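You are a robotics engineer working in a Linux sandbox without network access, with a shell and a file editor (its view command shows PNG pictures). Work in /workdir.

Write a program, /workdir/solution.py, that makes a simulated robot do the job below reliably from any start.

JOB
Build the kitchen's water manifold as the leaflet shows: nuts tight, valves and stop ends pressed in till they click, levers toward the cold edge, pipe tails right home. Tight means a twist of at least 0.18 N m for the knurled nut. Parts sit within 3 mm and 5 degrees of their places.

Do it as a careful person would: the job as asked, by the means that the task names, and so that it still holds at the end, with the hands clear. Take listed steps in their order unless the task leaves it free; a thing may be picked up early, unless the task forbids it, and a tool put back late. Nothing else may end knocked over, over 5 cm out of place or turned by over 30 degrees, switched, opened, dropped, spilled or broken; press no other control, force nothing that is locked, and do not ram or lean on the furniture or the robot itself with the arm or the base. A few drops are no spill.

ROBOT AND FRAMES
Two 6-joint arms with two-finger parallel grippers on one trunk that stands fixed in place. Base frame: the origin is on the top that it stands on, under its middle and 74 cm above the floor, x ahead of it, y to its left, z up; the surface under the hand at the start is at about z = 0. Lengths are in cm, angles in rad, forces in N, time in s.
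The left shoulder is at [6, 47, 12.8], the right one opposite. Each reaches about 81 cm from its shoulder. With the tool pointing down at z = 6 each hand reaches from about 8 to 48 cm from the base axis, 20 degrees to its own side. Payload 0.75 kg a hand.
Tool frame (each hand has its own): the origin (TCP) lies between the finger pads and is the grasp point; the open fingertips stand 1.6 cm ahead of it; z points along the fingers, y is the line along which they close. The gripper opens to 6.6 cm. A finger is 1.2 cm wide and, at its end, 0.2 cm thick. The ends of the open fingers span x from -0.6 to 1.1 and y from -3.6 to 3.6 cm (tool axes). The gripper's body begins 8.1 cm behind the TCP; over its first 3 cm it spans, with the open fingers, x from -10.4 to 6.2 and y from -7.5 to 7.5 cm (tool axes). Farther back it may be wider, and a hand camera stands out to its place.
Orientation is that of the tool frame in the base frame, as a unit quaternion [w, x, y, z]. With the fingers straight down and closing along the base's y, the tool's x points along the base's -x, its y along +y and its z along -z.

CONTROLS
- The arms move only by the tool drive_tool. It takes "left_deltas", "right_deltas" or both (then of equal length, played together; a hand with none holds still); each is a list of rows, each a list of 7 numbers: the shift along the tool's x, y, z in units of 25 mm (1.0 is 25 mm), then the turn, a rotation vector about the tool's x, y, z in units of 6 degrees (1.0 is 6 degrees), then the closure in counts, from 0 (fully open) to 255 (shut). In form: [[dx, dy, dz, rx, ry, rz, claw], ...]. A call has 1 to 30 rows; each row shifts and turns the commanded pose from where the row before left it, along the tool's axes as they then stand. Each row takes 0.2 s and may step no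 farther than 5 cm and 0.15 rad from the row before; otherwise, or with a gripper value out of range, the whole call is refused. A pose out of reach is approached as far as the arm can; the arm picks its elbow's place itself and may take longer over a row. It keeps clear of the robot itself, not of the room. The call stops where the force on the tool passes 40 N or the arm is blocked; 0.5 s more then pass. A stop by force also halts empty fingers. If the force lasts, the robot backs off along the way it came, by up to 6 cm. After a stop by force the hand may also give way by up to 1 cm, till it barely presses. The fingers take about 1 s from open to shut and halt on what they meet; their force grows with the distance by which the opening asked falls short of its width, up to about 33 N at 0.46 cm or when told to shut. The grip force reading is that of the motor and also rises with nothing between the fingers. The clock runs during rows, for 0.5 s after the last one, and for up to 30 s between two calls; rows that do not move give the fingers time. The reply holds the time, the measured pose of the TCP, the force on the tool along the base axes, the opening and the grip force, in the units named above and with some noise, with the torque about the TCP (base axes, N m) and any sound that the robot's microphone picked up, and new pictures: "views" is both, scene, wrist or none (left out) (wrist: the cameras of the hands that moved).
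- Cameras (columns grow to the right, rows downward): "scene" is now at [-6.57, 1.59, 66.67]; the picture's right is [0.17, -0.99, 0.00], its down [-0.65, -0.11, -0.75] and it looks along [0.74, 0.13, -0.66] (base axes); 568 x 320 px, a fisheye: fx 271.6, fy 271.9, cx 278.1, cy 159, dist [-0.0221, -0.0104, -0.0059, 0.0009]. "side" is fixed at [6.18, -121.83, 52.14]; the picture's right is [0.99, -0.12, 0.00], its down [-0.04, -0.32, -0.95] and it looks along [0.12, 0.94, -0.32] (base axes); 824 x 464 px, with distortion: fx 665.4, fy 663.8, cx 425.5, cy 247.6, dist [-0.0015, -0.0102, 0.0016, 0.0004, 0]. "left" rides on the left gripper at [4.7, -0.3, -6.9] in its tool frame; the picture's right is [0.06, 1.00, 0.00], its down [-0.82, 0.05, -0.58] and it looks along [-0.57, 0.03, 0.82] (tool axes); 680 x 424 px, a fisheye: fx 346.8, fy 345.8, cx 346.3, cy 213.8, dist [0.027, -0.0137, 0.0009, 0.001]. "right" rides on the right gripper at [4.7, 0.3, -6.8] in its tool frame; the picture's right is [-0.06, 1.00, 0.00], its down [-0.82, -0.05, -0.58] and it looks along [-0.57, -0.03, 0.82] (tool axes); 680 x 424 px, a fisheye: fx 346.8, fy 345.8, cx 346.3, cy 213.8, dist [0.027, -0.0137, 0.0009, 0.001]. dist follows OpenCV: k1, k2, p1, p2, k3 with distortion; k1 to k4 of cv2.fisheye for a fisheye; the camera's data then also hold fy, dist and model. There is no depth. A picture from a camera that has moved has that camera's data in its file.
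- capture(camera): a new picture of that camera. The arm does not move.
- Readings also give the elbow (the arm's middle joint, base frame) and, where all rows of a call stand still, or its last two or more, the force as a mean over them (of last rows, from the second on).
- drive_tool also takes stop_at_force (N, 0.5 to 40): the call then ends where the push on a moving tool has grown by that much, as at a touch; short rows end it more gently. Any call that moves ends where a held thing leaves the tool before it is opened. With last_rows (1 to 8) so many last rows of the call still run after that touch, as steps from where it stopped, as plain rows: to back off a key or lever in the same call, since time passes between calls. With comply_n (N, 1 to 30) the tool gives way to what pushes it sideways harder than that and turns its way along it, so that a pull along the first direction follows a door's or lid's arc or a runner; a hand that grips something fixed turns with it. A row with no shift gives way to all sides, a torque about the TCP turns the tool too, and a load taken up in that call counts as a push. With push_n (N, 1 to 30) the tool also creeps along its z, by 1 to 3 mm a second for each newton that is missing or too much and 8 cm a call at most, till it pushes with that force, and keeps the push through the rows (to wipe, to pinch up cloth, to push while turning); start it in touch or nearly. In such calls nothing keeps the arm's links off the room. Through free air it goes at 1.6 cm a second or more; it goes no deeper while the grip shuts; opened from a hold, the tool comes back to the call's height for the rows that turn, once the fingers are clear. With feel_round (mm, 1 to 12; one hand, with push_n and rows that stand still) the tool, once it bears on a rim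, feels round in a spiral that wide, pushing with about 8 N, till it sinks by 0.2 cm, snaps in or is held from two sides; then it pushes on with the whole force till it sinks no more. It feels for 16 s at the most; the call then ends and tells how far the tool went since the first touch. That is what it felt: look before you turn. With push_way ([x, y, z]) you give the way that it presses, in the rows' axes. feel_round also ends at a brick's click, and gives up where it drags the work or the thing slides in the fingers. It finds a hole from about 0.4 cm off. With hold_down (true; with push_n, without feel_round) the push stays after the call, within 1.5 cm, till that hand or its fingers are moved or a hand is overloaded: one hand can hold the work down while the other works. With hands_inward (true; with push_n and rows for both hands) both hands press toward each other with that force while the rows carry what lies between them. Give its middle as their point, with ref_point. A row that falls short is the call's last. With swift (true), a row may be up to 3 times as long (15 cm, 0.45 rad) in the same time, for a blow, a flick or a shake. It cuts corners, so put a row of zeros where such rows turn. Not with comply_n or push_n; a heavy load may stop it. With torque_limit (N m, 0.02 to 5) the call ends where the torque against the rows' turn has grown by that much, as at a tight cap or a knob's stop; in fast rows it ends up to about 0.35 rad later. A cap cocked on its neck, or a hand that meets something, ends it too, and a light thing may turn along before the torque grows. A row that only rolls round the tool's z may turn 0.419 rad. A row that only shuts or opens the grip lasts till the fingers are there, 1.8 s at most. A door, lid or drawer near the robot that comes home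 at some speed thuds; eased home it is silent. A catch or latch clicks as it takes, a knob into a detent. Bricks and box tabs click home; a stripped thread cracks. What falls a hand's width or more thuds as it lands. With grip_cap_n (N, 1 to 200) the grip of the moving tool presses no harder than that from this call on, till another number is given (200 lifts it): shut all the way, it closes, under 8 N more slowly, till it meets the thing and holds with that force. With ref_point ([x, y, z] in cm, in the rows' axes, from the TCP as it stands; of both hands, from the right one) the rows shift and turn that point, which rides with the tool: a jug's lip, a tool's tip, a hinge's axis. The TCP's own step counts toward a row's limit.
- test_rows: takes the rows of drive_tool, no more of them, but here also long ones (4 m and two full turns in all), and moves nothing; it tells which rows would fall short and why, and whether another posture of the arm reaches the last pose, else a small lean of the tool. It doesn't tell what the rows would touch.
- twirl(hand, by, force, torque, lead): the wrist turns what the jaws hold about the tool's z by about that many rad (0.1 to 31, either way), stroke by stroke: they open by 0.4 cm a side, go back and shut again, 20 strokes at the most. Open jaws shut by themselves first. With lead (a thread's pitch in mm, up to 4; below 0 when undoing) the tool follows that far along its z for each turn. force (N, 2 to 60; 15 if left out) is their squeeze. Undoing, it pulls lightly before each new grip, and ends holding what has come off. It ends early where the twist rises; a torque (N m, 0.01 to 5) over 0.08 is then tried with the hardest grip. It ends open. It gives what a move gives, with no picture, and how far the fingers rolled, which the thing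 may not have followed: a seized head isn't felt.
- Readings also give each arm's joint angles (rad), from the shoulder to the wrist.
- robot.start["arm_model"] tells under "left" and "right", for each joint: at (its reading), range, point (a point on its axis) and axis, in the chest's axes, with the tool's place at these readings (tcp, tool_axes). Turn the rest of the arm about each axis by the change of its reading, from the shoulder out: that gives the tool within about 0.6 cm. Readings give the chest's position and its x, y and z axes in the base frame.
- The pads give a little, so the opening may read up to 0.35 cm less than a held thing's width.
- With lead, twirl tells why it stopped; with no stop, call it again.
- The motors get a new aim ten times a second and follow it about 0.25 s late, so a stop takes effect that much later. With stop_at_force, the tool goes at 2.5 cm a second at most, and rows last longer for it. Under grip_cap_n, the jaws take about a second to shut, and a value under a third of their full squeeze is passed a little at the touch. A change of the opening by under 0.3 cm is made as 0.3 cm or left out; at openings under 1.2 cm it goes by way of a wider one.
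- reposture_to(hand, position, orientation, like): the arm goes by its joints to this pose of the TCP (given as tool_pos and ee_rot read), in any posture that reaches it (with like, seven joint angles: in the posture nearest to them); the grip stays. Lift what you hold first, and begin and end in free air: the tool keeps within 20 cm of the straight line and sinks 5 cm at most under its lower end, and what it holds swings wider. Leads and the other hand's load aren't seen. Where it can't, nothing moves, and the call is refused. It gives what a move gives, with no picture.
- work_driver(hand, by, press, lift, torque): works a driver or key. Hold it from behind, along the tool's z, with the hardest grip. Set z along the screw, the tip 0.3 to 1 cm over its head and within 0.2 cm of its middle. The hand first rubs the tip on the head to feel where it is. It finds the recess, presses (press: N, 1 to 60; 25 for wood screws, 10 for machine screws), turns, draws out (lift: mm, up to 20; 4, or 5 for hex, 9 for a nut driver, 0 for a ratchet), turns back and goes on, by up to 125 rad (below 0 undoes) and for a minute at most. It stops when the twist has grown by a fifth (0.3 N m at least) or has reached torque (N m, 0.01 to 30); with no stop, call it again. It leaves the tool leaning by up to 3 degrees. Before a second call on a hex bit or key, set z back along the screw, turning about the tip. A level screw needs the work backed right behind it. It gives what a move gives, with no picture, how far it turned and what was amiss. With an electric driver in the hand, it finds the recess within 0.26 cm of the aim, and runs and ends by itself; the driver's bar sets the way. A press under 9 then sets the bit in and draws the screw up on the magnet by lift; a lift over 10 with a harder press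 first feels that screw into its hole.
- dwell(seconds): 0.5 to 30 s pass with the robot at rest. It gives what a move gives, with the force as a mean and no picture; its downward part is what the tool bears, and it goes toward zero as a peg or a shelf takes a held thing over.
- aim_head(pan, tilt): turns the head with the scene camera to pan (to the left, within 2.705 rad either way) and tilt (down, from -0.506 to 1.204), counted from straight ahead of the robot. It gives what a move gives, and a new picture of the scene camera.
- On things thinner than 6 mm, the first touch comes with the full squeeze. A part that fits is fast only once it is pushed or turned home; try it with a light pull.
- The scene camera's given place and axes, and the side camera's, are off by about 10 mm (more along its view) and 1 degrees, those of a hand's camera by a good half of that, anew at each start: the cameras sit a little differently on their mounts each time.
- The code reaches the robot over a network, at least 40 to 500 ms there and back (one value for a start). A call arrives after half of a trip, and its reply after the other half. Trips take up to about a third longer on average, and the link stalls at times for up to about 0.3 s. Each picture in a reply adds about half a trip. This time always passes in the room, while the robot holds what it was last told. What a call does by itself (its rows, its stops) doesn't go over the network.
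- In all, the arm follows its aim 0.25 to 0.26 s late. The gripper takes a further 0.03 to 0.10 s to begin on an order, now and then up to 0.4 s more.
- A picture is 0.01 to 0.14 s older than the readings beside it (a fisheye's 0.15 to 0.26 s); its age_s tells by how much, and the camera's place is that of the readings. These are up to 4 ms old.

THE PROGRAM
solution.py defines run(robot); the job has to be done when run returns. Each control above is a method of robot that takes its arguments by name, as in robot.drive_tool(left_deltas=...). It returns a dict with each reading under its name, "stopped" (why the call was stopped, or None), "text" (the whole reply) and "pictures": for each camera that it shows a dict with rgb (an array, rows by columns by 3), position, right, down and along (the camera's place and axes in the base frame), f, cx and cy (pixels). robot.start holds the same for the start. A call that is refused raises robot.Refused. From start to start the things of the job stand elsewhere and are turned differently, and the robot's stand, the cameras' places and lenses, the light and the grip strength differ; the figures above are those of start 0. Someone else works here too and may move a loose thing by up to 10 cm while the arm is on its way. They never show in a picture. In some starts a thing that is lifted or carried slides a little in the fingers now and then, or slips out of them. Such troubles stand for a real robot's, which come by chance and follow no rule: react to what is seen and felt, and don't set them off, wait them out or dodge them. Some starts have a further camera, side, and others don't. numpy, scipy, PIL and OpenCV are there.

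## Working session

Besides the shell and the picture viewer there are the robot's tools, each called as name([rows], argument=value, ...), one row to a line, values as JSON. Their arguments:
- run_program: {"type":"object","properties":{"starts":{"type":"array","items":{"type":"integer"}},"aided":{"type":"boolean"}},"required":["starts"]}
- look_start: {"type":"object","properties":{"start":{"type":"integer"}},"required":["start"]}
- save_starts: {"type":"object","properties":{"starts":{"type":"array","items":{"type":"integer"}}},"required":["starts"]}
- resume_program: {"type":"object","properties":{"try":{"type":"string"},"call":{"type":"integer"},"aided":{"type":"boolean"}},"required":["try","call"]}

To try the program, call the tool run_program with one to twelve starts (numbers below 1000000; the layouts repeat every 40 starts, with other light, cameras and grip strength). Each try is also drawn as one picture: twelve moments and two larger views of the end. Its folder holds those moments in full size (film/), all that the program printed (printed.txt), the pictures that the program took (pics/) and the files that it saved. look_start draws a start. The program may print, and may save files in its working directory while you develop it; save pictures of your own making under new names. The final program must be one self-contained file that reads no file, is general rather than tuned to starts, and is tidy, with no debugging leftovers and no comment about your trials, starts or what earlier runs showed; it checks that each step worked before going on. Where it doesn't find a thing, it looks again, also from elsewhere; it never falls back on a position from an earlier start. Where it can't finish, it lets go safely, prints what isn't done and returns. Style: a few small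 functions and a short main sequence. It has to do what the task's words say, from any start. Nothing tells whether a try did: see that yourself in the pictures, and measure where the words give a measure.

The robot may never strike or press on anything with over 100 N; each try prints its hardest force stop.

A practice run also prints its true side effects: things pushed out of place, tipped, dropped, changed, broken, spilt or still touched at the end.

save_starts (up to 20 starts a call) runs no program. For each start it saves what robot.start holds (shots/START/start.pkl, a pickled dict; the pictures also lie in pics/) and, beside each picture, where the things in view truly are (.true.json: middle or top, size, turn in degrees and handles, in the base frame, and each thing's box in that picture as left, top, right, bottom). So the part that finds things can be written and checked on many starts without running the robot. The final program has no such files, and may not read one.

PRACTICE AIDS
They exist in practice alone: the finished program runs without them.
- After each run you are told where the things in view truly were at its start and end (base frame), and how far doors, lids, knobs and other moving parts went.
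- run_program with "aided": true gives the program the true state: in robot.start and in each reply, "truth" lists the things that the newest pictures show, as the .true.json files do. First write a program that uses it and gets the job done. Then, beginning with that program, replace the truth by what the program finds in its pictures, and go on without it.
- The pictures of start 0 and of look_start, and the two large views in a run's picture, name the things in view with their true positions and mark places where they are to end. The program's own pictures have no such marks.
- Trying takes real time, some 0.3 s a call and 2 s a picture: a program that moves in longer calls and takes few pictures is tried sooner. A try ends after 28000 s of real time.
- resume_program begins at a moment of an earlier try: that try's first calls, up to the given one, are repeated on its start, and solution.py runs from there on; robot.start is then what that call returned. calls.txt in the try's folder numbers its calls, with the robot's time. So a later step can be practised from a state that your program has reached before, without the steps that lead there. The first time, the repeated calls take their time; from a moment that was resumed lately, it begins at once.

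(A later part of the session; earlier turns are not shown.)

```bash
cd /workdir; wc -l src/*.py
```

```text
   74 src/a_geom.py
  121 src/b_shapes.py
   85 src/c_parts.py
  205 src/d_sight.py
  226 src/e_arm.py
   88 src/f_calib.py
   82 src/g_kinds.py
  203 src/h_bench.py
  103 src/i_plan.py
  294 src/j_moves.py
  232 src/k_job.py
    2 src/z_main.py
 1715 total
```

```bash
cd /workdir; cat src/a_geom.py src/b_shapes.py src/c_parts.py
```

```text
"""Builds the water manifold of the leaflet. Lengths in cm, poses as 4 x 4 matrices in the base frame."""
from collections import namedtuple
from contextlib import suppress
from functools import cache, cached_property
from itertools import product

import cv2
import numpy as np
from numpy.linalg import inv, norm
from scipy.spatial import ConvexHull
from scipy.spatial.transform import Rotation

DEG = np.pi / 180
UP = np.array([0.0, 0.0, 1.0])


class Mishap(Exception):
    """A step did not go as planned."""


# ---------------------------------------------------------------- poses

def turn(x=0.0, y=0.0, z=0.0):
    out = np.eye(4)
    out[:3, :3] = cv2.Rodrigues(np.array([x, y, z], float))[0]
    return out


def shift(x=0.0, y=0.0, z=0.0):
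    out = np.eye(4)
    out[:3, 3] = x, y, z
    return out


def step(six):
    """The pose given by a rotation vector and a shift."""
    return shift(*six[3:]) @ turn(*six[:3])


def gap(a, b):
    """The step that leads from pose a to pose b, in a's axes."""
    d = inv(a) @ b
    return np.r_[Rotation.from_matrix(d[:3, :3]).as_rotvec(), d[:3, 3]]


def apply(pose, points):
    return np.asarray(points, float) @ pose[:3, :3].T + pose[:3, 3]


def unit(v):
    return v / (norm(v, axis=-1, keepdims=True) + 1e-12)


def heading(v):
    return np.arctan2(v[1], v[0])


def turns(every, span=360):
    return np.arange(0, span, every) * DEG


def improve(misses, x, spread, slack):
    """One robust least-squares step for x, which is expected within spread of 0; also the data's certainty."""
    now = misses(x)
    slopes = np.array([misses(x + 1e-4 * nudge) - now for nudge in np.eye(len(x))]).T / 1e-4
    weights = 1 / (4 * (slack ** 2 + now ** 2))
    certainty = slopes.T @ (slopes * weights[:, None])
    return x - np.linalg.solve(certainty + np.diag(spread ** -2.0), slopes.T @ (now * weights) + x / spread ** 2), certainty


def hand_pose(point, azimuth, lean=0.0):
    """A tool at the point with its fingers down, leaning so that they point toward the azimuth."""
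    return shift(*point) @ turn(z=azimuth) @ turn(y=np.pi - lean)

# ---------------------------------------------------------------- shapes

COLOURS = {"red": (200, 45, 45), "blue": (45, 85, 170), "copper": (165, 75, 35), "brass": (190, 140, 30),
           "white": (200, 200, 200), "black": (45, 45, 45), "hole": (5, 5, 5), "wood": (200, 165, 115)}


class Solid:
    """A convex piece of a thing. Its outline is sought in the pictures unless it is not sharp."""

    def __init__(self, corners, colour=None, sharp=True):
        self.corners, self.colour, self.sharp = np.array(corners, float), colour, sharp and colour is not None
        self.faces = np.unique(ConvexHull(self.corners).equations.round(5), axis=0)
        self.middle = self.corners.mean(0)
        self.radius = norm(self.corners - self.middle, axis=1).max()

    def distance(self, points):
        return (points @ self.faces[:, :3].T + self.faces[:, 3]).max(-1)

    def entry(self, eye, rays):
        """How far each ray runs before it meets the solid."""
        near = np.flatnonzero(norm(np.cross(rays, self.middle - eye), axis=1) < self.radius)
        slope = rays[near] @ self.faces[:, :3].T + 1e-12
        run = -(self.faces[:, :3] @ eye + self.faces[:, 3]) / slope
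        enter, leave = np.where(slope < 0, run, 0).max(1), np.where(slope > 0, run, np.inf).min(1)
        out = np.full(len(rays), np.inf)
        out[near] = np.where(enter < leave, enter, np.inf)
        return out

    def outline(self, eye, spacing):
        """Points on the outline as seen from the eye, and the outward normals there."""
        look = unit(self.middle - eye)
        offsets = self.corners - eye
        if (offsets @ look).min() < 0.1:
            return np.zeros((0, 3)), np.zeros((0, 3))
        flat = offsets @ np.linalg.svd(look[None])[2][1:].T / (offsets @ look)[:, None]
        ring = cv2.convexHull(flat.astype(np.float32), returnPoints=False).ravel()
        first, second = self.corners[ring], self.corners[np.roll(ring, -1)]
        across = np.cross(unit(first - eye), unit(second - eye))
        run = np.r_[0, np.cumsum(norm(across, axis=1))]
        side, share = np.divmod(np.interp(np.arange(spacing / 2, run[-1], spacing), run, np.arange(len(run))), 1)
        side = side.astype(int)
        normals = unit(across * -np.sign(across @ look)[:, None])
        return first[side] + share[:, None] * (second - first)[side], normals[side]


def block(xs, ys, zs, colour=None, sharp=True):
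    return Solid([(x, y, z) for x in xs for y in ys for z in zs], colour, sharp)


def rod(radius, zs, colour=None, sharp=True, at=np.eye(4), sides=24):
    """A round solid, with one radius or with one for each height."""
    angles = np.arange(sides) * 2 * np.pi / sides
    return Solid(apply(at, [(r * np.cos(a), r * np.sin(a), z) for a in angles for r, z in np.broadcast(radius, zs)]),
                 colour, sharp)


class Thing:
    def __init__(self, name, solids, pose):
        self.name, self.solids, self.pose = name, solids, pose
        corners = np.vstack([solid.corners for solid in solids])
        self.low, self.high = corners.min(0), corners.max(0)

    def at(self, pose):
        return Thing(self.name, self.solids, pose)

    def distance(self, points, colour=None):
        local = apply(inv(self.pose), points)
        return np.min([s.distance(local) for s in self.solids if colour in (None, s.colour)], axis=0)


def skin(solids, spacing):
    """Points all over the solids, about this far apart."""
    points = [solid.corners for solid in solids]
    for corners in points[:]:
        pairs = corners[ConvexHull(corners).simplices[:, [[0, 1], [1, 2], [2, 0]]].reshape(-1, 2)]
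        points += [np.linspace(a, b, 2 + int(norm(b - a) / spacing)) for a, b in pairs]
    points = np.vstack(points)
    return points[np.unique(np.round(points / spacing), axis=0, return_index=True)[1]]


def joined(things):
    """The things as one, in the frame of the first."""
    first = things[0]
    return Thing(first.name, [Solid(apply(inv(first.pose) @ thing.pose, solid.corners), solid.colour, solid.sharp)
                              for thing in things for solid in thing.solids], first.pose)


class Relief:
    """The height of whatever stands on the bench, cell by cell."""
    CELL, CORNER, SIZE = 0.15, np.float32([-20, -75]), (640, 1000)

    def __init__(self, things):
        self.tops = {0: np.zeros(self.SIZE[::-1], np.float32)}
        pieces = [apply(thing.pose, solid.corners) for thing in things for solid in thing.solids]
        for corners in sorted(pieces, key=lambda corners: corners[:, 2].max()):
            cv2.fillConvexPoly(self.tops[0], cv2.convexHull(self.cells(corners)), corners[:, 2].max())

    def cells(self, points):
        return np.clip((points[..., :2] - self.CORNER) / self.CELL, 0, np.float32(self.SIZE) - 1).astype(np.int32)

    def headroom(self, points, margin=0):
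        """How high each point is above the highest thing within the margin."""
        if margin not in self.tops:
            size = 2 * round(margin / self.CELL) + 1
            self.tops[margin] = cv2.dilate(self.tops[0], cv2.getStructuringElement(cv2.MORPH_ELLIPSE, (size, size)))
        cells = self.cells(points)
        return points[..., 2] - self.tops[margin][cells[..., 1], cells[..., 0]]

    def crowding(self, tools, points):
        """A price for each tool pose, which grows as the tool's points come near to things."""
        prices, points = np.zeros(len(tools)), np.float32(points)
        for chunk in np.array_split(np.arange(len(tools)), 1 + len(tools) // 500):
            placed = points @ np.float32(tools[chunk, :3, :3].swapaxes(1, 2)) + np.float32(tools[chunk, None, :3, 3])
            placed[..., 2] += 0.15 + 0.15 * np.minimum(points[:, 2], 0)
            for margin, price in (0.9, 0.15), (0.6, 0.4), (0.3, 1.2), (0.15, 3), (0, np.inf):
                near = self.headroom(placed, margin).min(1) < 0
                chunk, placed = chunk[near], placed[near]
                prices[chunk] = price
        return prices


# ---------------------------------------------------------------- the parts, each in its own frame

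def fingers(opening):
    solids = []
    for side in (1, -1):
        tip = [(0.93, -0.03, 1.6), (-0.1, -0.03, 1.6), (0.93, 0.15, 1.5), (-0.1, 0.15, 1.5)]
        waist = [(1.44, 1.6, -1.4), (-1.25, 0.31, -1.4), (1.3, 0.0, -1.4), (-1.0, 1.6, -1.4)]
        root = [(2.5, 4.2, -6.2), (-3.1, 0.85, -6.2), (2.0, 0.6, -6.2), (-2.5, 4.2, -6.2)]
        for corners, sharp in ((tip + waist, True), (waist + root, False)):
            solids.append(Solid([(x, side * (opening / 2 + y), z) for x, y, z in corners], "black", sharp))
    return solids


HAND_BODY = [block((-3.5, 3.5), (-7.5, 7.5), (-11, -8.1)), block((3, 6.2), (-2, 2), (-11, -5.5)),
             block((-10.4, -3.5), (-3, 3), (-14, -10.3)), rod(4.5, (-24, -11), sides=8)]


@cache
def hand_points(opening):
    return np.vstack([skin(fingers(opening)[::2], 0.6), skin(fingers(opening)[1::2], 1.2), skin(HAND_BODY, 2.5)])


PORTS, ROW, STUD, FLOOR = (-7.2, -2.4, 2.4, 7.2), 4.0, 10.8, 1.4


def plate():
    solids = [block((-13.5, 13.5), (-8.5, 8.5), (0, 0.8), "white", False)]
    for side, colour in ((1, "red"), (-1, "blue")):
        solids += [block((-8.5, 8.5), side * np.array(ys), (0.8, 0.82), colour) for ys in ((2.6, 5.4), (6.7, 8.1))]
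        solids.append(rod(0.3, (0.8, 5.4), "white", False, shift(x=side * STUD), 8))
        for xs in (9.6, 12.1), (-12.1, -9.6):
            solids += [block(xs, side * (ROW + np.array(ys)), (0.8, top), "black", False)
                       for ys, top in (((-2, -1.35), 2.8), ((-1.35, 1.35), FLOOR), ((1.35, 2), 2.8))]
        solids += [block(xs, side * (ROW + np.array([-2, 2])), (0.8, top), "black", False)
                   for xs, top in (((-12.5, -12.1), 1.7), ((12.1, 12.5), 2.8))]
    return solids


def manifold(colour):
    section = [(a * y, 1.3 + b * z) for a in (1, -1) for b in (1, -1) for y, z in ((1.3, 0.87), (0.87, 1.3))]
    along = shift(z=1.3) @ turn(y=np.pi / 2) @ turn(z=np.pi / 6)
    solids = [Solid([(x, y, z) for x in (-12, 12) for y, z in section], "brass"),
              rod(0.75, (-13.2, -12), "brass", False, along, 8), rod(1.3, (-15.25, -13.2), colour, True, along, 6)]
    for x in PORTS:
        solids += [rod(1.19, (3.85, 4.3), colour, True, shift(x)), rod(1.05, (2.6, 3.85), "brass", False, shift(x), 12)]
    return solids


def clamp():
    solids = [block((-5.8, 5.8), (-1, 1), (1.38, 1.4), "white"), block((-5.8, 5.8), (-1, 1), (0.92, 1.38)),
              block((-5.4, 5.4), (-1, 1), (0.9, 0.92), "white"), rod(0.35, (1.4, 1.41), "hole"), rod(0.35, (0.89, 0.9), "hole")]
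    for xs in (-5.8, -5.4), (5.4, 5.8):
        solids += [block(xs, (-1, 1), (0.02, 0.92)), block(xs, (-1, 1), (0, 0.02), "white")]
    return solids


def nut():
    return [rod(1.245, (0.5, 1.6), "black"), rod(0.7, (0, 0.5), "black"), rod(0.31, (1.6, 1.61), "hole"),
            rod(0.31, (-0.01, 0), "hole")]


LEVER = [block((-0.35, 0.35), (-2.35, -1.8), (2.15, 4.75), "white"), block((-0.35, 0.35), (-1.8, -1.2), (2.5, 3.3), "white", False)]


def valve(colour):
    return [rod(0.75, (0, 1.5), "white"), rod(1.27, (1.5, 5.4), colour), rod(1.32, (5.4, 5.85), "white"),
            rod(1.27, (5.85, 6), colour), rod(0.79, (6, 6.01), "hole"), *LEVER]


def stop_end():
    return [rod((1.19, 1.19, 1.09), (1.4, 2.9, 3), "black"), rod((0.6, 0.75, 0.75), (0, 0.15, 1.4), "black")]


def pipe():
    return [rod(0.755, (0, 7), "copper"), rod(0.65, (7, 7.01), "hole"), rod(0.65, (-0.01, 0), "hole")]


HOLES, RACK_TOP = [(6.4 * i, 5.4 * k) for i in range(-1, 2) for k in range(-2, 3)], 2.5


def rack():
    return ([block((-9.6, 9.6), (-13.5, 13.5), (0, RACK_TOP)), block((-10, 10), (-13.8, 13.8), (0, 0.8))]
            + [rod(0.85, (RACK_TOP, RACK_TOP + 0.02), "hole", True, shift(*hole), 16) for hole in HOLES])
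```

```bash
cd /workdir; cat src/d_sight.py src/g_kinds.py
```

```text
# ---------------------------------------------------------------- sight

def picture_pose(picture):
    u, _, v = np.linalg.svd(np.array([picture["right"], picture["down"], picture["along"]]).T)
    return shift(*picture["position"]) @ turn(*Rotation.from_matrix(u @ v).as_rotvec())


def contrast(inner, outer):
    """Weights of red, green and blue that tell one colour from another beside it, whatever the shade."""
    a, b = unit(np.array(COLOURS[inner], float)), unit(np.array(COLOURS[outer or "wood"], float))
    if inner == outer:
        return np.zeros(3)
    if inner in ("black", "hole"):
        return -b / 2
    if outer in ("black", "hole"):
        return a / 2
    return unit(a - (a @ b) * b)


class View:
    """A hand camera's picture, with the readings that belong to it."""

    def __init__(self, arm):
        self.arm, self.joints, self.reading, self.opening = arm, arm.joints, arm.reading, arm.opening
        self.picture = arm.reply["pictures"][arm.side]
        self.rgb = self.picture["rgb"].astype(np.float32)
        self.told, self.likenesses = picture_pose(self.picture), {}
        self.place()

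    def place(self):
        correction = self.arm.correction(self.joints)
        self.pose, self.tool = correction @ self.told @ self.arm.mount, correction @ self.reading
        self.fingers = Thing("fingers", fingers(self.opening), self.tool)
        self.clear = self.shows(np.indices(self.rgb.shape[:2])[::-1].transpose(1, 2, 0)).astype(np.float32)
        for solid in self.fingers.solids:
            rim = self.pixels(apply(self.tool, solid.outline(apply(inv(self.tool), self.pose[:3, 3]), 0.02)[0]))
            if len(rim):
                cv2.fillPoly(self.clear, [rim.astype(np.int32)], 0)

    def pixels(self, points):
        p, local = self.picture, (points - self.pose[:3, 3]) @ self.pose[:3, :3]
        radius = norm(local[..., :2], axis=-1, keepdims=True) + 1e-9
        angle = np.arctan2(radius, local[..., 2:])
        bent = angle * np.polyval([*p["dist"][::-1], 1], np.minimum(angle, 1.4) ** 2)
        return local[..., :2] * bent / radius * (p["f"], p["fy"]) + (p["cx"], p["cy"])

    def shows(self, pixels):
        size = np.array(self.rgb.shape[1::-1])
        return ((pixels > 4) & (pixels < size - 5)).all(-1) & (norm(pixels - size / 2, axis=-1) < 0.53 * size[0])

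    def sample(self, pixels, image=None):
        return cv2.remap(self.rgb if image is None else image, pixels.astype(np.float32), None, cv2.INTER_LINEAR,
                         borderMode=cv2.BORDER_REPLICATE)

    def cast(self, points, things):
        """For the rays toward these points: the solids that they meet first, and how far away."""
        solids, runs = [None], [np.full(len(points), 1e3)]
        for thing in things:
            eye = apply(inv(thing.pose), self.pose[:3, 3])
            rays = unit(points - self.pose[:3, 3]) @ thing.pose[:3, :3]
            solids += thing.solids
            runs += [solid.entry(eye, rays) for solid in thing.solids]
        return np.array(solids)[np.argmin(runs, 0)], np.min(runs, 0)


class Edges:
    """The visible outline of a thing in one view, and where the picture has it."""

    def __init__(self, view, thing, others):
        self.view = view
        eye, focal = apply(inv(thing.pose), view.pose[:3, 3]), view.picture["f"]
        sharp = [solid for solid in thing.solids if solid.sharp]
        outlines = [solid.outline(eye, 4 / focal) for solid in sharp]
        owners = np.repeat(sharp, [len(points) for points, _ in outlines])
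        points, normals = (np.vstack(column) for column in zip(*outlines))
        depth = norm(points - eye, axis=1)
        aside = normals * depth[:, None] / focal
        scene = [thing, *others] + [view.fingers] * (thing.name != "fingers")
        inner, _ = view.cast(apply(thing.pose, points - 1.5 * aside), scene)
        outer, run = view.cast(apply(thing.pose, points + 2 * aside), scene)
        weights = np.array([contrast(a.colour, b and b.colour) for a, b in zip(owners, outer)]).reshape(-1, 3)
        keep = (inner == owners) & (run > depth - 0.6) & weights.any(1)
        keep &= view.shows(view.pixels(apply(thing.pose, points)))
        self.points, self.aside, self.weights, self.owners = points[keep], aside[keep], weights[keep], owners[keep]
        self.scale = focal / np.median(depth) if len(depth) else 1

    def seek(self, pose, reach):
        """Looks for the strongest edge within reach (cm) of each point."""
        self.targets = self.view.pixels(apply(pose, self.points))
        self.normals = unit(self.view.pixels(apply(pose, self.points + self.aside)) - self.targets)
        self.width = max(2.0, reach * self.scale)
        self.found = np.zeros(len(self.points), bool)
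        if not len(self.points):
            return
        steps = np.arange(-self.width - 2, self.width + 2.01, 0.5)
        lines = self.targets[:, None] + steps[:, None] * self.normals[:, None]
        along = self.normals[:, None, ::-1] * (1, -1)
        profile = np.einsum("nlc,nc->nl", sum(self.view.sample(lines + k * along) for k in (-1, 0, 1)), self.weights)
        slope = cv2.GaussianBlur(np.gradient(profile, axis=1) / -1.5, (9, 1), 1.4)[:, 3:-3]
        peaks = (slope[:, 1:-1] >= slope[:, :-2]) & (slope[:, 1:-1] >= slope[:, 2:])
        best = np.argmax(slope[:, 1:-1] * peaks * (1 - 0.4 * abs(steps[4:-4]) / self.width), 1)
        before, peak, after = (slope[np.arange(len(best)), best + k] for k in range(3))
        offset = steps[4 + best] + np.clip(0.25 * (before - after) / (before - 2 * peak + after - 1e-9), -0.5, 0.5)
        self.targets = self.targets + offset[:, None] * self.normals
        self.found = (peak > 2) & (peak >= before) & (peak >= after)

    def misses(self, pose):
        return ((self.view.pixels(apply(pose, self.points)) - self.targets) * self.normals).sum(1)[self.found]


def fit(thing, views, others, give, reach=0.7, frame=None):
    """A copy of the thing, moved till its outline lies on the pictures' edges; give tells how freely it may turn
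    about and shift along the frame's axes, or its own. Its support is the share of the outline that was found."""
    def misses(six):
        return np.concatenate([edge.misses(frame @ step(six) @ local) for edge in edges])

    frame = thing.pose if frame is None else frame
    fitted, local, six = thing.at(thing.pose), inv(frame) @ thing.pose, np.zeros(6)
    for share in (1, 0.7, 0.4, 0.2, 0.1, 0.1):
        edges = [Edges(view, fitted, others) for view in views]
        for edge in edges:
            edge.seek(fitted.pose, share * reach)
        slack = np.concatenate([np.full(edge.found.sum(), max(0.6, edge.width / 4)) for edge in edges])
        for _ in range(4):
            six, fitted.certainty = improve(misses, six, np.array(give), slack)
        fitted.pose = frame @ step(six) @ local
    fitted.seen = sum(len(edge.points) for edge in edges)
    fitted.support = (abs(misses(six)) < 2 * slack).sum() / (fitted.seen + 5)
    return fitted


def best_fit(thing, view, others, give, frame, motions=(), enough=0):
    """The better of a wide and a narrow fit. Where its support is not enough, the thing is also sought after each
    of the frame's motions."""
    def attempt(motion, reach=0.7):
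        return fit(thing.at(frame @ motion @ inv(frame) @ thing.pose), [view], others, give, reach, frame)

    near = max((attempt(np.eye(4), reach) for reach in (0.7, 0.25)), key=lambda seen: seen.support)
    far = max(map(attempt, motions), key=lambda seen: seen.support) if near.support < enough else near
    return far if far.support > near.support + 0.08 and far.seen > near.seen / 2 else near


def lever_turn(part, view, others):
    """The turn about its axis that brings a valve's lever to where the view surely shows it; else no turn."""
    if LEVER[0] not in part.solids or abs(unit(part.pose[:3, 3] - view.pose[:3, 3]) @ part.pose[:3, 0]) > 0.7:
        return np.eye(4)
    body, offers = Thing("body", part.solids[:-len(LEVER)], part.pose), [(0.3, 0)]
    for angle in np.arange(-45, 46, 9) * DEG:
        seen = fit(Thing("lever", LEVER, part.pose @ turn(z=angle)), [view], [body, *others],
                   (0.001, 0.001, 0.15, 0.02, 0.02, 0.02), 0.35)
        angle = gap(part.pose, seen.pose)[2]
        offers.append((seen.support - 0.15 * abs(angle), angle))
    note("  lever", max(offers)[0], max(offers)[1] / DEG)
    return turn(z=max(offers)[1])


def likeness(view, colour):
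    """A picture that is 1 where the view has this colour, and 0 where it has not."""
    if colour not in view.likenesses:
        red, green, blue = np.log(cv2.GaussianBlur(view.rgb, (0, 0), 0.7) + 15).transpose(2, 0, 1)
        warm, cool = red - green, blue - green
        around = cv2.medianBlur(np.uint8(np.clip(128 + 200 * (cool - warm), 0, 255)), 61) / 200 - 0.64
        bright = cv2.medianBlur(np.uint8(40 * red), 61) / 40
        tests = {"red": [warm - 0.5, 2 * (cool + 0.35)], "blue": [cool - warm - 0.6],
                 "copper": [warm - 0.42, -0.25 - cool], "brass": [-0.7 - cool, 0.6 - warm],
                 "white": [1.5 * (cool - warm - around - 0.1), 0.35 - abs(cool - warm), green - bright + 0.5],
                 "black": [bright - 0.45 - red, 0.4 - abs(cool - warm)],
                 "hole": [np.maximum(bright - 0.35 - green, warm - 0.42)]}[colour]
        view.likenesses[colour] = np.clip(0.5 + np.min(tests, 0) / 0.25, 0, 1).astype(np.float32)
    return view.likenesses[colour]


def filling(views, colour, points):
    """How well each point of a grid has the colour in the views that show it, steep views counting most."""
    total, seen = 0, 0.01
    for view in views:
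        pixels = view.pixels(points)
        weight = view.sample(pixels, view.clear) * unit(points - view.pose[:3, 3])[..., 2] ** 6
        total, seen = total + weight * view.sample(pixels, likeness(view, colour)), seen + weight
    return (total / seen).astype(np.float32)


def search(thing, marks, views, area, yaws, count):
    """Likely poses of a thing that may be shifted within the area and turned by any of the yaws.
    Each mark is a colour and a height at which the thing is cut and compared with the views."""
    cell = 0.25
    half = int((max(norm(apply(thing.pose, s.corners)[:, :2], axis=1).max() for s in thing.solids) + 1) / cell)
    own = np.stack(np.meshgrid(*[np.arange(-half, half + 1) * cell] * 2), -1)
    floor = np.stack(np.meshgrid(*(np.arange(low - half * cell, high + half * cell, cell) for low, high in area)), -1)
    scores = 0
    for colour, height in marks:
        inside = (thing.distance(np.insert(own, 2, height, -1), colour) < 0).astype(np.float32)
        rim = cv2.dilate(inside, cv2.getStructuringElement(cv2.MORPH_ELLIPSE, (9, 9))) - inside
        pattern, filled = inside / inside.sum() - rim / rim.sum(), filling(views, colour, np.insert(floor, 2, height, -1))
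        turned = (cv2.warpAffine(pattern, cv2.getRotationMatrix2D((half, half), -yaw / DEG, 1), pattern.shape) for yaw in yaws)
        scores = scores + np.array([cv2.matchTemplate(filled, one, cv2.TM_CCORR) for one in turned]) / len(marks)
    best, found = scores.max(0), []
    while len(found) < count and best.max() > 0.15:
        row, column = np.unravel_index(best.argmax(), best.shape)
        yaw = yaws[scores[:, row, column].argmax()]
        found.append((best.max(), shift(*floor[row + half, column + half]) @ turn(z=yaw) @ thing.pose))
        cv2.circle(best, (int(column), int(row)), 7, 0, -1)
    return found


# ---------------------------------------------------------------- kinds of parts

HOLD = np.dtype([("pose", float, (4, 4)), ("width", float), ("price", float)])
SPARE, PAD = 1.0, (0.3, 0, 0.9)
ROUND, ENDS = turns(15), turns(180)
FROM_ABOVE = np.array([0, 8, -8, 16, -16, 24, -24, 32, -32, 42, -42]) * DEG
FROM_ASIDE = np.array([90, -90, 75, -75, 105, -105]) * DEG
FROM_BELOW = [np.pi]
PEG_FEET = {"red valve": 1.2, "blue valve": 1.2, "stop end": 1.2, "pipe": 0.8}


def lying(radius, length, roll=0):
    return shift(z=radius) @ turn(y=np.pi / 2) @ turn(z=roll) @ shift(z=-length / 2)


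def overturned(height):
    return shift(z=height) @ turn(x=np.pi)


def pinches(point, width, azimuths, leans, pad=PAD, price=0):
    """Holds that bring a place on the pads to a point of the part: the tool's pose in the part's frame, the width
    and a price. Leaning back costs extra, as the part then hides its seat from the camera."""
    return [(hand_pose(point, azimuth, lean) @ inv(shift(*pad)), width, price + 0.6 * (-1 < lean < -0.2))
            for azimuth in azimuths for lean in leans]


class Kind:
    """A part's shape and number, the turns that leave it the same, the ways to hold it, and the ways it may rest:
    each of these is a pose with marks and yaws for search()."""

    def __init__(self, name, solids, count, symmetry, pinches, rests):
        self.name, self.solids, self.count, self.pinches, self.rests = name, solids, count, pinches, rests
        self.symmetry = np.array([turn(z=angle) for angle in symmetry])
        self.points = skin(solids, 0.8)

    @cached_property
    def holds(self):
        shape = Thing(self.name, self.solids, np.eye(4))
        return np.array([(pose, width, price) for pose, width, price in self.pinches
                         if all(shape.distance(apply(pose, hand_points(width + spare))).min() > 0.08
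                                for spare in (0.4, SPARE))], HOLD)


def manifold_kind(name, colour):
    return Kind(name, manifold(colour), 1, [0],
                [hold for x in (0, -1.5, 1.5, -3, 3) for hold in pinches((x, 0, 1), 2.6, ENDS, FROM_ABOVE, price=abs(x) / 3)],
                [(shift(z=0.6), [(colour, 4.7), (colour, 2.3), ("brass", 2)], turns(3))])


def valve_kind(colour):
    over_lever = [end + angle * DEG for end in ENDS for angle in (-24, -12, 0, 12, 24)]
    return Kind(colour + " valve", valve(colour), 3, [0],
                pinches((0, 0, 4.4), 2.6, ROUND, FROM_ABOVE)
                + [hold for z in (2.8, 5.75) for hold in pinches((0, 0, z), 2.6, ROUND, FROM_ASIDE)]
                + pinches((0, -0.5, 3), 3.6, over_lever, FROM_ASIDE, (0.3, 0, 0.6))
                + pinches((0, 0, 0.3), 1.5, ROUND, [*FROM_ASIDE[:2], *FROM_BELOW]),
                [(shift(z=1.2), [(colour, 7.1), ("white", 5.8)], turns(15))]
                + [(lying(1.3, 6, roll * DEG), [(colour, 1.3), ("white", 0.7)], turns(10)) for roll in (20, 160)])


KINDS = {kind.name: kind for kind in (
    manifold_kind("hot manifold", "red"), manifold_kind("cold manifold", "blue"), valve_kind("red"), valve_kind("blue"),
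    Kind("clamp", clamp(), 2, ENDS,
         [hold for x in (0, -1.5, 1.5) for hold in pinches((x, 0, 1.15), 2.0, ENDS, FROM_ABOVE, price=abs(x) / 4)]
         + [hold for x in (-4, 4) for hold in pinches((x, 0, 1.15), 2.0, ENDS, FROM_ABOVE, (0.3, 0, 1.25), 1.2)]
         + [hold for x in (-3, 3) for hold in pinches((x, 0, 1.15), 2.0, ENDS, FROM_BELOW, (0.4, 0, 1.4))],
         [(shift(z=0.4), [("white", 1.79)], turns(5, 180)), (overturned(1.8), [("white", 0.89)], turns(5, 180))]),
    Kind("nut", nut(), 2, ROUND,
         pinches((0, 0, 1.05), 2.4, ROUND, [0, *FROM_ASIDE[:2], *FROM_BELOW], (0.2, 0, 0.95)),
         [(shift(z=0.4), [("black", 1.5)], [0]), (overturned(2), [("black", 1)], [0])]),
    Kind("stop end", stop_end(), 2, ROUND,
         pinches((0, 0, 2.35), 2.4, ROUND, [*FROM_ABOVE, *FROM_ASIDE[:2]])
         + pinches((0, 0, 0.4), 1.5, ROUND, [*FROM_ASIDE[:2], *FROM_BELOW]),
         [(shift(z=1.2), [("black", 4.1)], [0]), (lying(1.2, 4), [("black", 1.2)], turns(20)),
          (overturned(3), [("black", 1.4)], [0])]),
    Kind("pipe", pipe(), 6, ROUND,
         [hold for z in (4.3, 5.2) for hold in pinches((0, 0, z), 1.5, ROUND, FROM_ABOVE[FROM_ABOVE > -0.2], price=z / 3 - 1.4)]
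         + pinches((0, 0, 2.5), 1.5, ROUND, FROM_ASIDE, (0.3, 0, 1.05)),
         [(shift(z=0.8), [("copper", 7.7), ("copper", 5), ("copper", 3)], [0]),
          (lying(0.75, 7), [("copper", 0.75)], turns(10, 180))]))}
```

```bash
cd /workdir; cat src/h_bench.py
```

```text
# ---------------------------------------------------------------- the bench and what is on it

# A seat's place is given on the plate. A part that is let down into it with the force may stop this much short.
# It is home when it looks no more than this much too high or, where no such height is given, when it has clicked.
NUTS, PUSH_FITS = 3, 4
Seat = namedtuple("Seat", "step name x y z yaw force short high")
SEATS = ([Seat(1, name, 0, y, FLOOR, 0, 6, 0.55, 0.28) for name, y in (("hot manifold", ROW), ("cold manifold", -ROW))]
         + [Seat(2, "clamp", x, 0, 3.1, np.pi / 2, 7, 0.5, 0.42) for x in (-STUD, STUD)]
         + [Seat(3, "nut", x, 0, 4.5, 0, 7, 1.4, 0.72) for x in (-STUD, STUD)]
         + [Seat(4, name, x, y, 4.28, 0, 12, 0.8, None)
            for name, y in (("red valve", ROW), ("blue valve", -ROW)) for x in PORTS[:3]]
         + [Seat(5, "stop end", PORTS[3], y, 4.28, 0, 12, 0.8, None) for y in (ROW, -ROW)]
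         + [Seat(6, "pipe", x, y, 8.3, 0, 7, 0.8, 0.3) for y in (ROW, -ROW) for x in PORTS[:3]])

AREA = ((8, 56), (-60, 64))
LOOKOUTS = {"left": [(32, 54, -90), (32, 40, -90), (32, 27, -80), (40, 38, 0), (29, 34, -20), (24, 12, -55)],
            "right": [(27, -48, 85), (27, -35, 90), (27, -22, 80), (29, -40, 10), (25, -24, 35), (24, -6, 60)]}
ROBOT = ([rod(4.7, (0, 4.5)), rod(3.7, (0, 11))]
         + [block((-20, 2 - k / 2), (-1.9, 1.9), (0, 12 + 1.5 * k)) for k in range(20)]
         + [rod(radius, (0, top), at=shift(6, y)) for y in (47, -47) for radius, top in ((10.3, 2), (9.3, 14), (5, 40))])
TRAY_AND_LEAFLET = ([block((11, 32), (-17, 13), (0, 7)), block((14, 30), (-15, 11), (7, 11))]
                    + [block((17.5 + x, 40), (16, 51), (0, 1.43 * (x + 1))) for x in range(14)])


def middle(thing):
    return apply(thing.pose, (thing.low + thing.high) / 2)


def upright(thing):
    return thing.pose[2, 2] > 0.9


def best_views(views, point, count=3):
    def worth(view):
        return view.sample(view.pixels(point[None, None]), view.clear)[0, 0] * unit(point - view.pose[:3, 3])[2] ** 6
    return sorted(views, key=worth, reverse=True)[:count]


def overlap(a, b):
    return b.distance(apply(a.pose, np.linspace(a.low, a.high, 11)[3:8])).min() < 0.1


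class Bench:
    """What is known of the things on the bench."""

    def __init__(self, arms):
        self.arms, self.failures = arms, 0
        self.fixtures = [Thing("robot", ROBOT, np.eye(4))]
        self.plate, self.rack, self.loose, self.fitted = None, None, [], {}

    def assembly(self):
        return [self.plate, *self.fitted.values()]

    def things(self, *but):
        return [thing for thing in [*self.assembly(), self.rack, *self.loose] if thing and thing not in but]

    def obstacles(self, *but):
        return self.things(*but) + self.fixtures

    def missing(self, name):
        return KINDS[name].count - sum(thing.name == name for thing in self.things())

    def seat_pose(self, seat):
        return self.plate.pose @ shift(seat.x, seat.y, seat.z) @ turn(z=seat.yaw)

    def due_seats(self):
        """The empty seats of the leaflet's first unfinished step, those farthest from the rack's arm first."""
        empty = [seat for seat in SEATS if seat not in self.fitted]
        return sorted((seat for seat in empty if seat.step == empty[0].step),
                      key=lambda seat: -norm(self.seat_pose(seat)[:3, 3] - self.arms[1].shoulder))

    def seat_of(self, part):
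        """The due seat that the part has entered, if any."""
        for seat in self.due_seats():
            offset = inv(self.seat_pose(seat)) @ part.pose
            near = norm(offset[:2, 3]) < 0.6 and offset[2, 3] < max(1.15, seat.short)
            if seat.name == part.name and offset[2, 2] > 0.98 and near:
                return seat
        return None

    def accept(self, seat, part):
        self.loose.remove(part)
        self.fitted[seat] = part
        for arm in self.arms:
            arm.clicked = False

    def holes(self):
        return apply(self.rack.pose, np.insert(HOLES, 2, 0, 1))

    def bare_spots(self, points, relief):
        """Poses on the bench, between the arms, at which the points stay clear of everything."""
        poses = [self.rack.pose @ shift(x, y) @ turn(z=yaw)
                 for x in range(-15, 16, 3) for y in range(16, 41, 3) for yaw in turns(30)]
        return np.array([pose for pose in poses if relief.headroom(apply(pose, points), 1.5).min() > -0.1]).reshape(-1, 4, 4)

    def stands(self, kind, relief):
        """The poses in which a part can be set aside: in an empty hole of the rack, or on the bare bench."""
        if kind.name not in PEG_FEET:
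            return self.bare_spots(kind.points, relief)
        spots = self.holes()[relief.headroom(self.holes(), 0.6) > -RACK_TOP - 0.1] + PEG_FEET[kind.name] * UP
        return np.array([shift(*spot) @ turn(z=yaw) for spot in spots for yaw in turns(30)]).reshape(-1, 4, 4)

    def may_rest(self, thing, relief):
        if upright(thing) and thing.name in PEG_FEET:
            return norm((self.holes() - thing.pose[:3, 3]) / (1, 1, 1.8), axis=1).min() < 1.3
        heights = relief.headroom(apply(thing.pose, KINDS[thing.name].points))
        return np.median(heights) > 0 and heights.min() < 1.9

    def confirm(self, guess, views):
        """The guess fitted to the views, or None if they do not bear it out."""
        thing = fit(guess, best_views(views, middle(guess)), self.things(), (0.06, 0.06, 0.3, 1, 1, 0.4), frame=shift(*middle(guess)))
        if thing.support < 0.5 or thing.seen < 40:
            return None
        thing.support += 0.1 * (upright(thing) and thing.name != "clamp")
        thing.pose = shift(z=max(0, -apply(thing.pose, KINDS[thing.name].points)[:, 2].min())) @ thing.pose
        return thing

    def candidates(self, kind, views, floor):
        relief = Relief(self.obstacles(*self.loose))
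        for rest, marks, yaws in kind.rests:
            shape = Thing(kind.name, kind.solids, shift(z=floor) @ rest)
            found = search(shape, [(colour, floor + height) for colour, height in marks], views, AREA, yaws, 80)
            guesses = [guess for guess in (shape.at(pose) for _, pose in found) if self.may_rest(guess, relief)]
            for guess in guesses[:kind.count + 3]:
                if (thing := self.confirm(guess, views)) and self.may_rest(thing, relief):
                    yield thing
        for seat in self.due_seats() if self.failures and not floor else []:
            for height in (0, 0.8) if seat.name == kind.name else []:
                thing = self.confirm(Thing(kind.name, kind.solids, shift(z=height) @ self.seat_pose(seat)), views)
                if thing and self.seat_of(thing):
                    yield thing

    def find_plate(self, views):
        """Follows the plate, with all that is on it, if it was moved."""
        def attempt(pose):
            return fit(whole.at(pose), best_views(views, pose[:3, 3], 2), [], (0.003, 0.003, 0.1, 1, 1, 0.1))

        whole = joined(self.assembly())
        if attempt(whole.pose).support < 0.4:
            area = [(centre - 14, centre + 14) for centre in whole.pose[:2, 3]]
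            marks = PLATE_MARKS + [("brass", 2.7)] * bool(self.fitted)
            poses = [whole.pose] + [pose for _, pose in search(whole.at(np.eye(4)), marks, views, area, turns(3), 4)]
            self.displace(self.assembly(), max(map(attempt, poses), key=lambda seen: seen.support).pose)

    def find_rack(self, views):
        shape = Thing("rack", rack(), np.eye(4))
        found = search(shape, [("hole", RACK_TOP + 0.01)], views, ((12, 44), (-48, -8)), np.arange(-20, 21, 2) * DEG, 1)
        if not found:
            raise Mishap("the rack is not to be seen")
        if not self.rack:
            self.fixtures.append(Thing("tray and leaflet", TRAY_AND_LEAFLET, found[0][1]))
        self.rack = shape.at(found[0][1])

    def recognise(self, views):
        """Takes the best-supported candidates that do not overlap as the loose parts."""
        self.find_plate(views)
        self.find_rack(views)
        self.loose = []
        for floor in 0, RACK_TOP, 4:
            found = [thing for kind in KINDS.values() if self.missing(kind.name)
                     for thing in self.candidates(kind, views, floor)]
            for thing in sorted(found, key=lambda thing: -thing.support):
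                note("   cand", thing.name, thing.support, thing.seen, middle(thing), thing.pose[2, 2])
                rivals = self.loose if self.seat_of(thing) else self.things(self.rack, self.plate)
                if (self.missing(thing.name) and not any(overlap(thing, known) or overlap(known, thing) for known in rivals)
                        and self.confirm(thing, views)):
                    self.loose.append(thing)
        note("SURVEY missing", {name: self.missing(name) for name in KINDS if self.missing(name)})

    def displace(self, things, pose):
        """Moves the things, as one, so that the first has this pose; returns that motion."""
        motion = pose @ inv(things[0].pose)
        for thing in things:
            thing.pose = motion @ thing.pose
        return motion

    def locate(self, things, view):
        """Moves the things, which rest on the bench as one, to where the view shows them, as far as it shows that
        surely; returns the motion."""
        whole = joined(things)
        seen = best_fit(whole, view, self.things(*things), (0.003, 0.003, 0.03, 0.5, 0.5, 0.1), whole.pose)
        sure = np.linalg.solve(seen.certainty + np.diag([1, 1, 1, 600, 600, 1]), seen.certainty @ gap(whole.pose, seen.pose))
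        note("  locate", whole.name, seen.support, seen.seen, gap(whole.pose, seen.pose) / U, sure[3:5])
        if seen.support < 0.35:
            raise Mishap(f"the {whole.name} is not where it was")
        return self.displace(things, whole.pose @ step(sure))

    def centred(self, place, site, view):
        """The place, moved into line with the bore that is to take the part, if the view shows one there."""
        bores = [(apply(thing.pose, solid.middle), thing, solid) for thing in site for solid in thing.solids
                 if solid.colour == "hole" and solid.radius > 0.7]
        for centre, host, bore in bores:
            aside = (place[:3, 3] - centre) * (1, 1, 0)
            if norm(aside) < 0.8:
                mouth = Thing("mouth", [solid for solid in host.solids if solid.distance(bore.middle) < 0.25],
                              shift(*aside) @ host.pose)
                seen = fit(mouth, [view], self.things(host), (0.002, 0.002, 0.002, 0.2, 0.2, 0.02), 0.4, shift(*centre))
                note("  mouth", seen.support, seen.seen, (seen.pose - mouth.pose)[:3, 3])
                if seen.support > 0.6:
                    return shift(*apply(seen.pose, bore.middle) - centre - aside) @ place
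        return place
```

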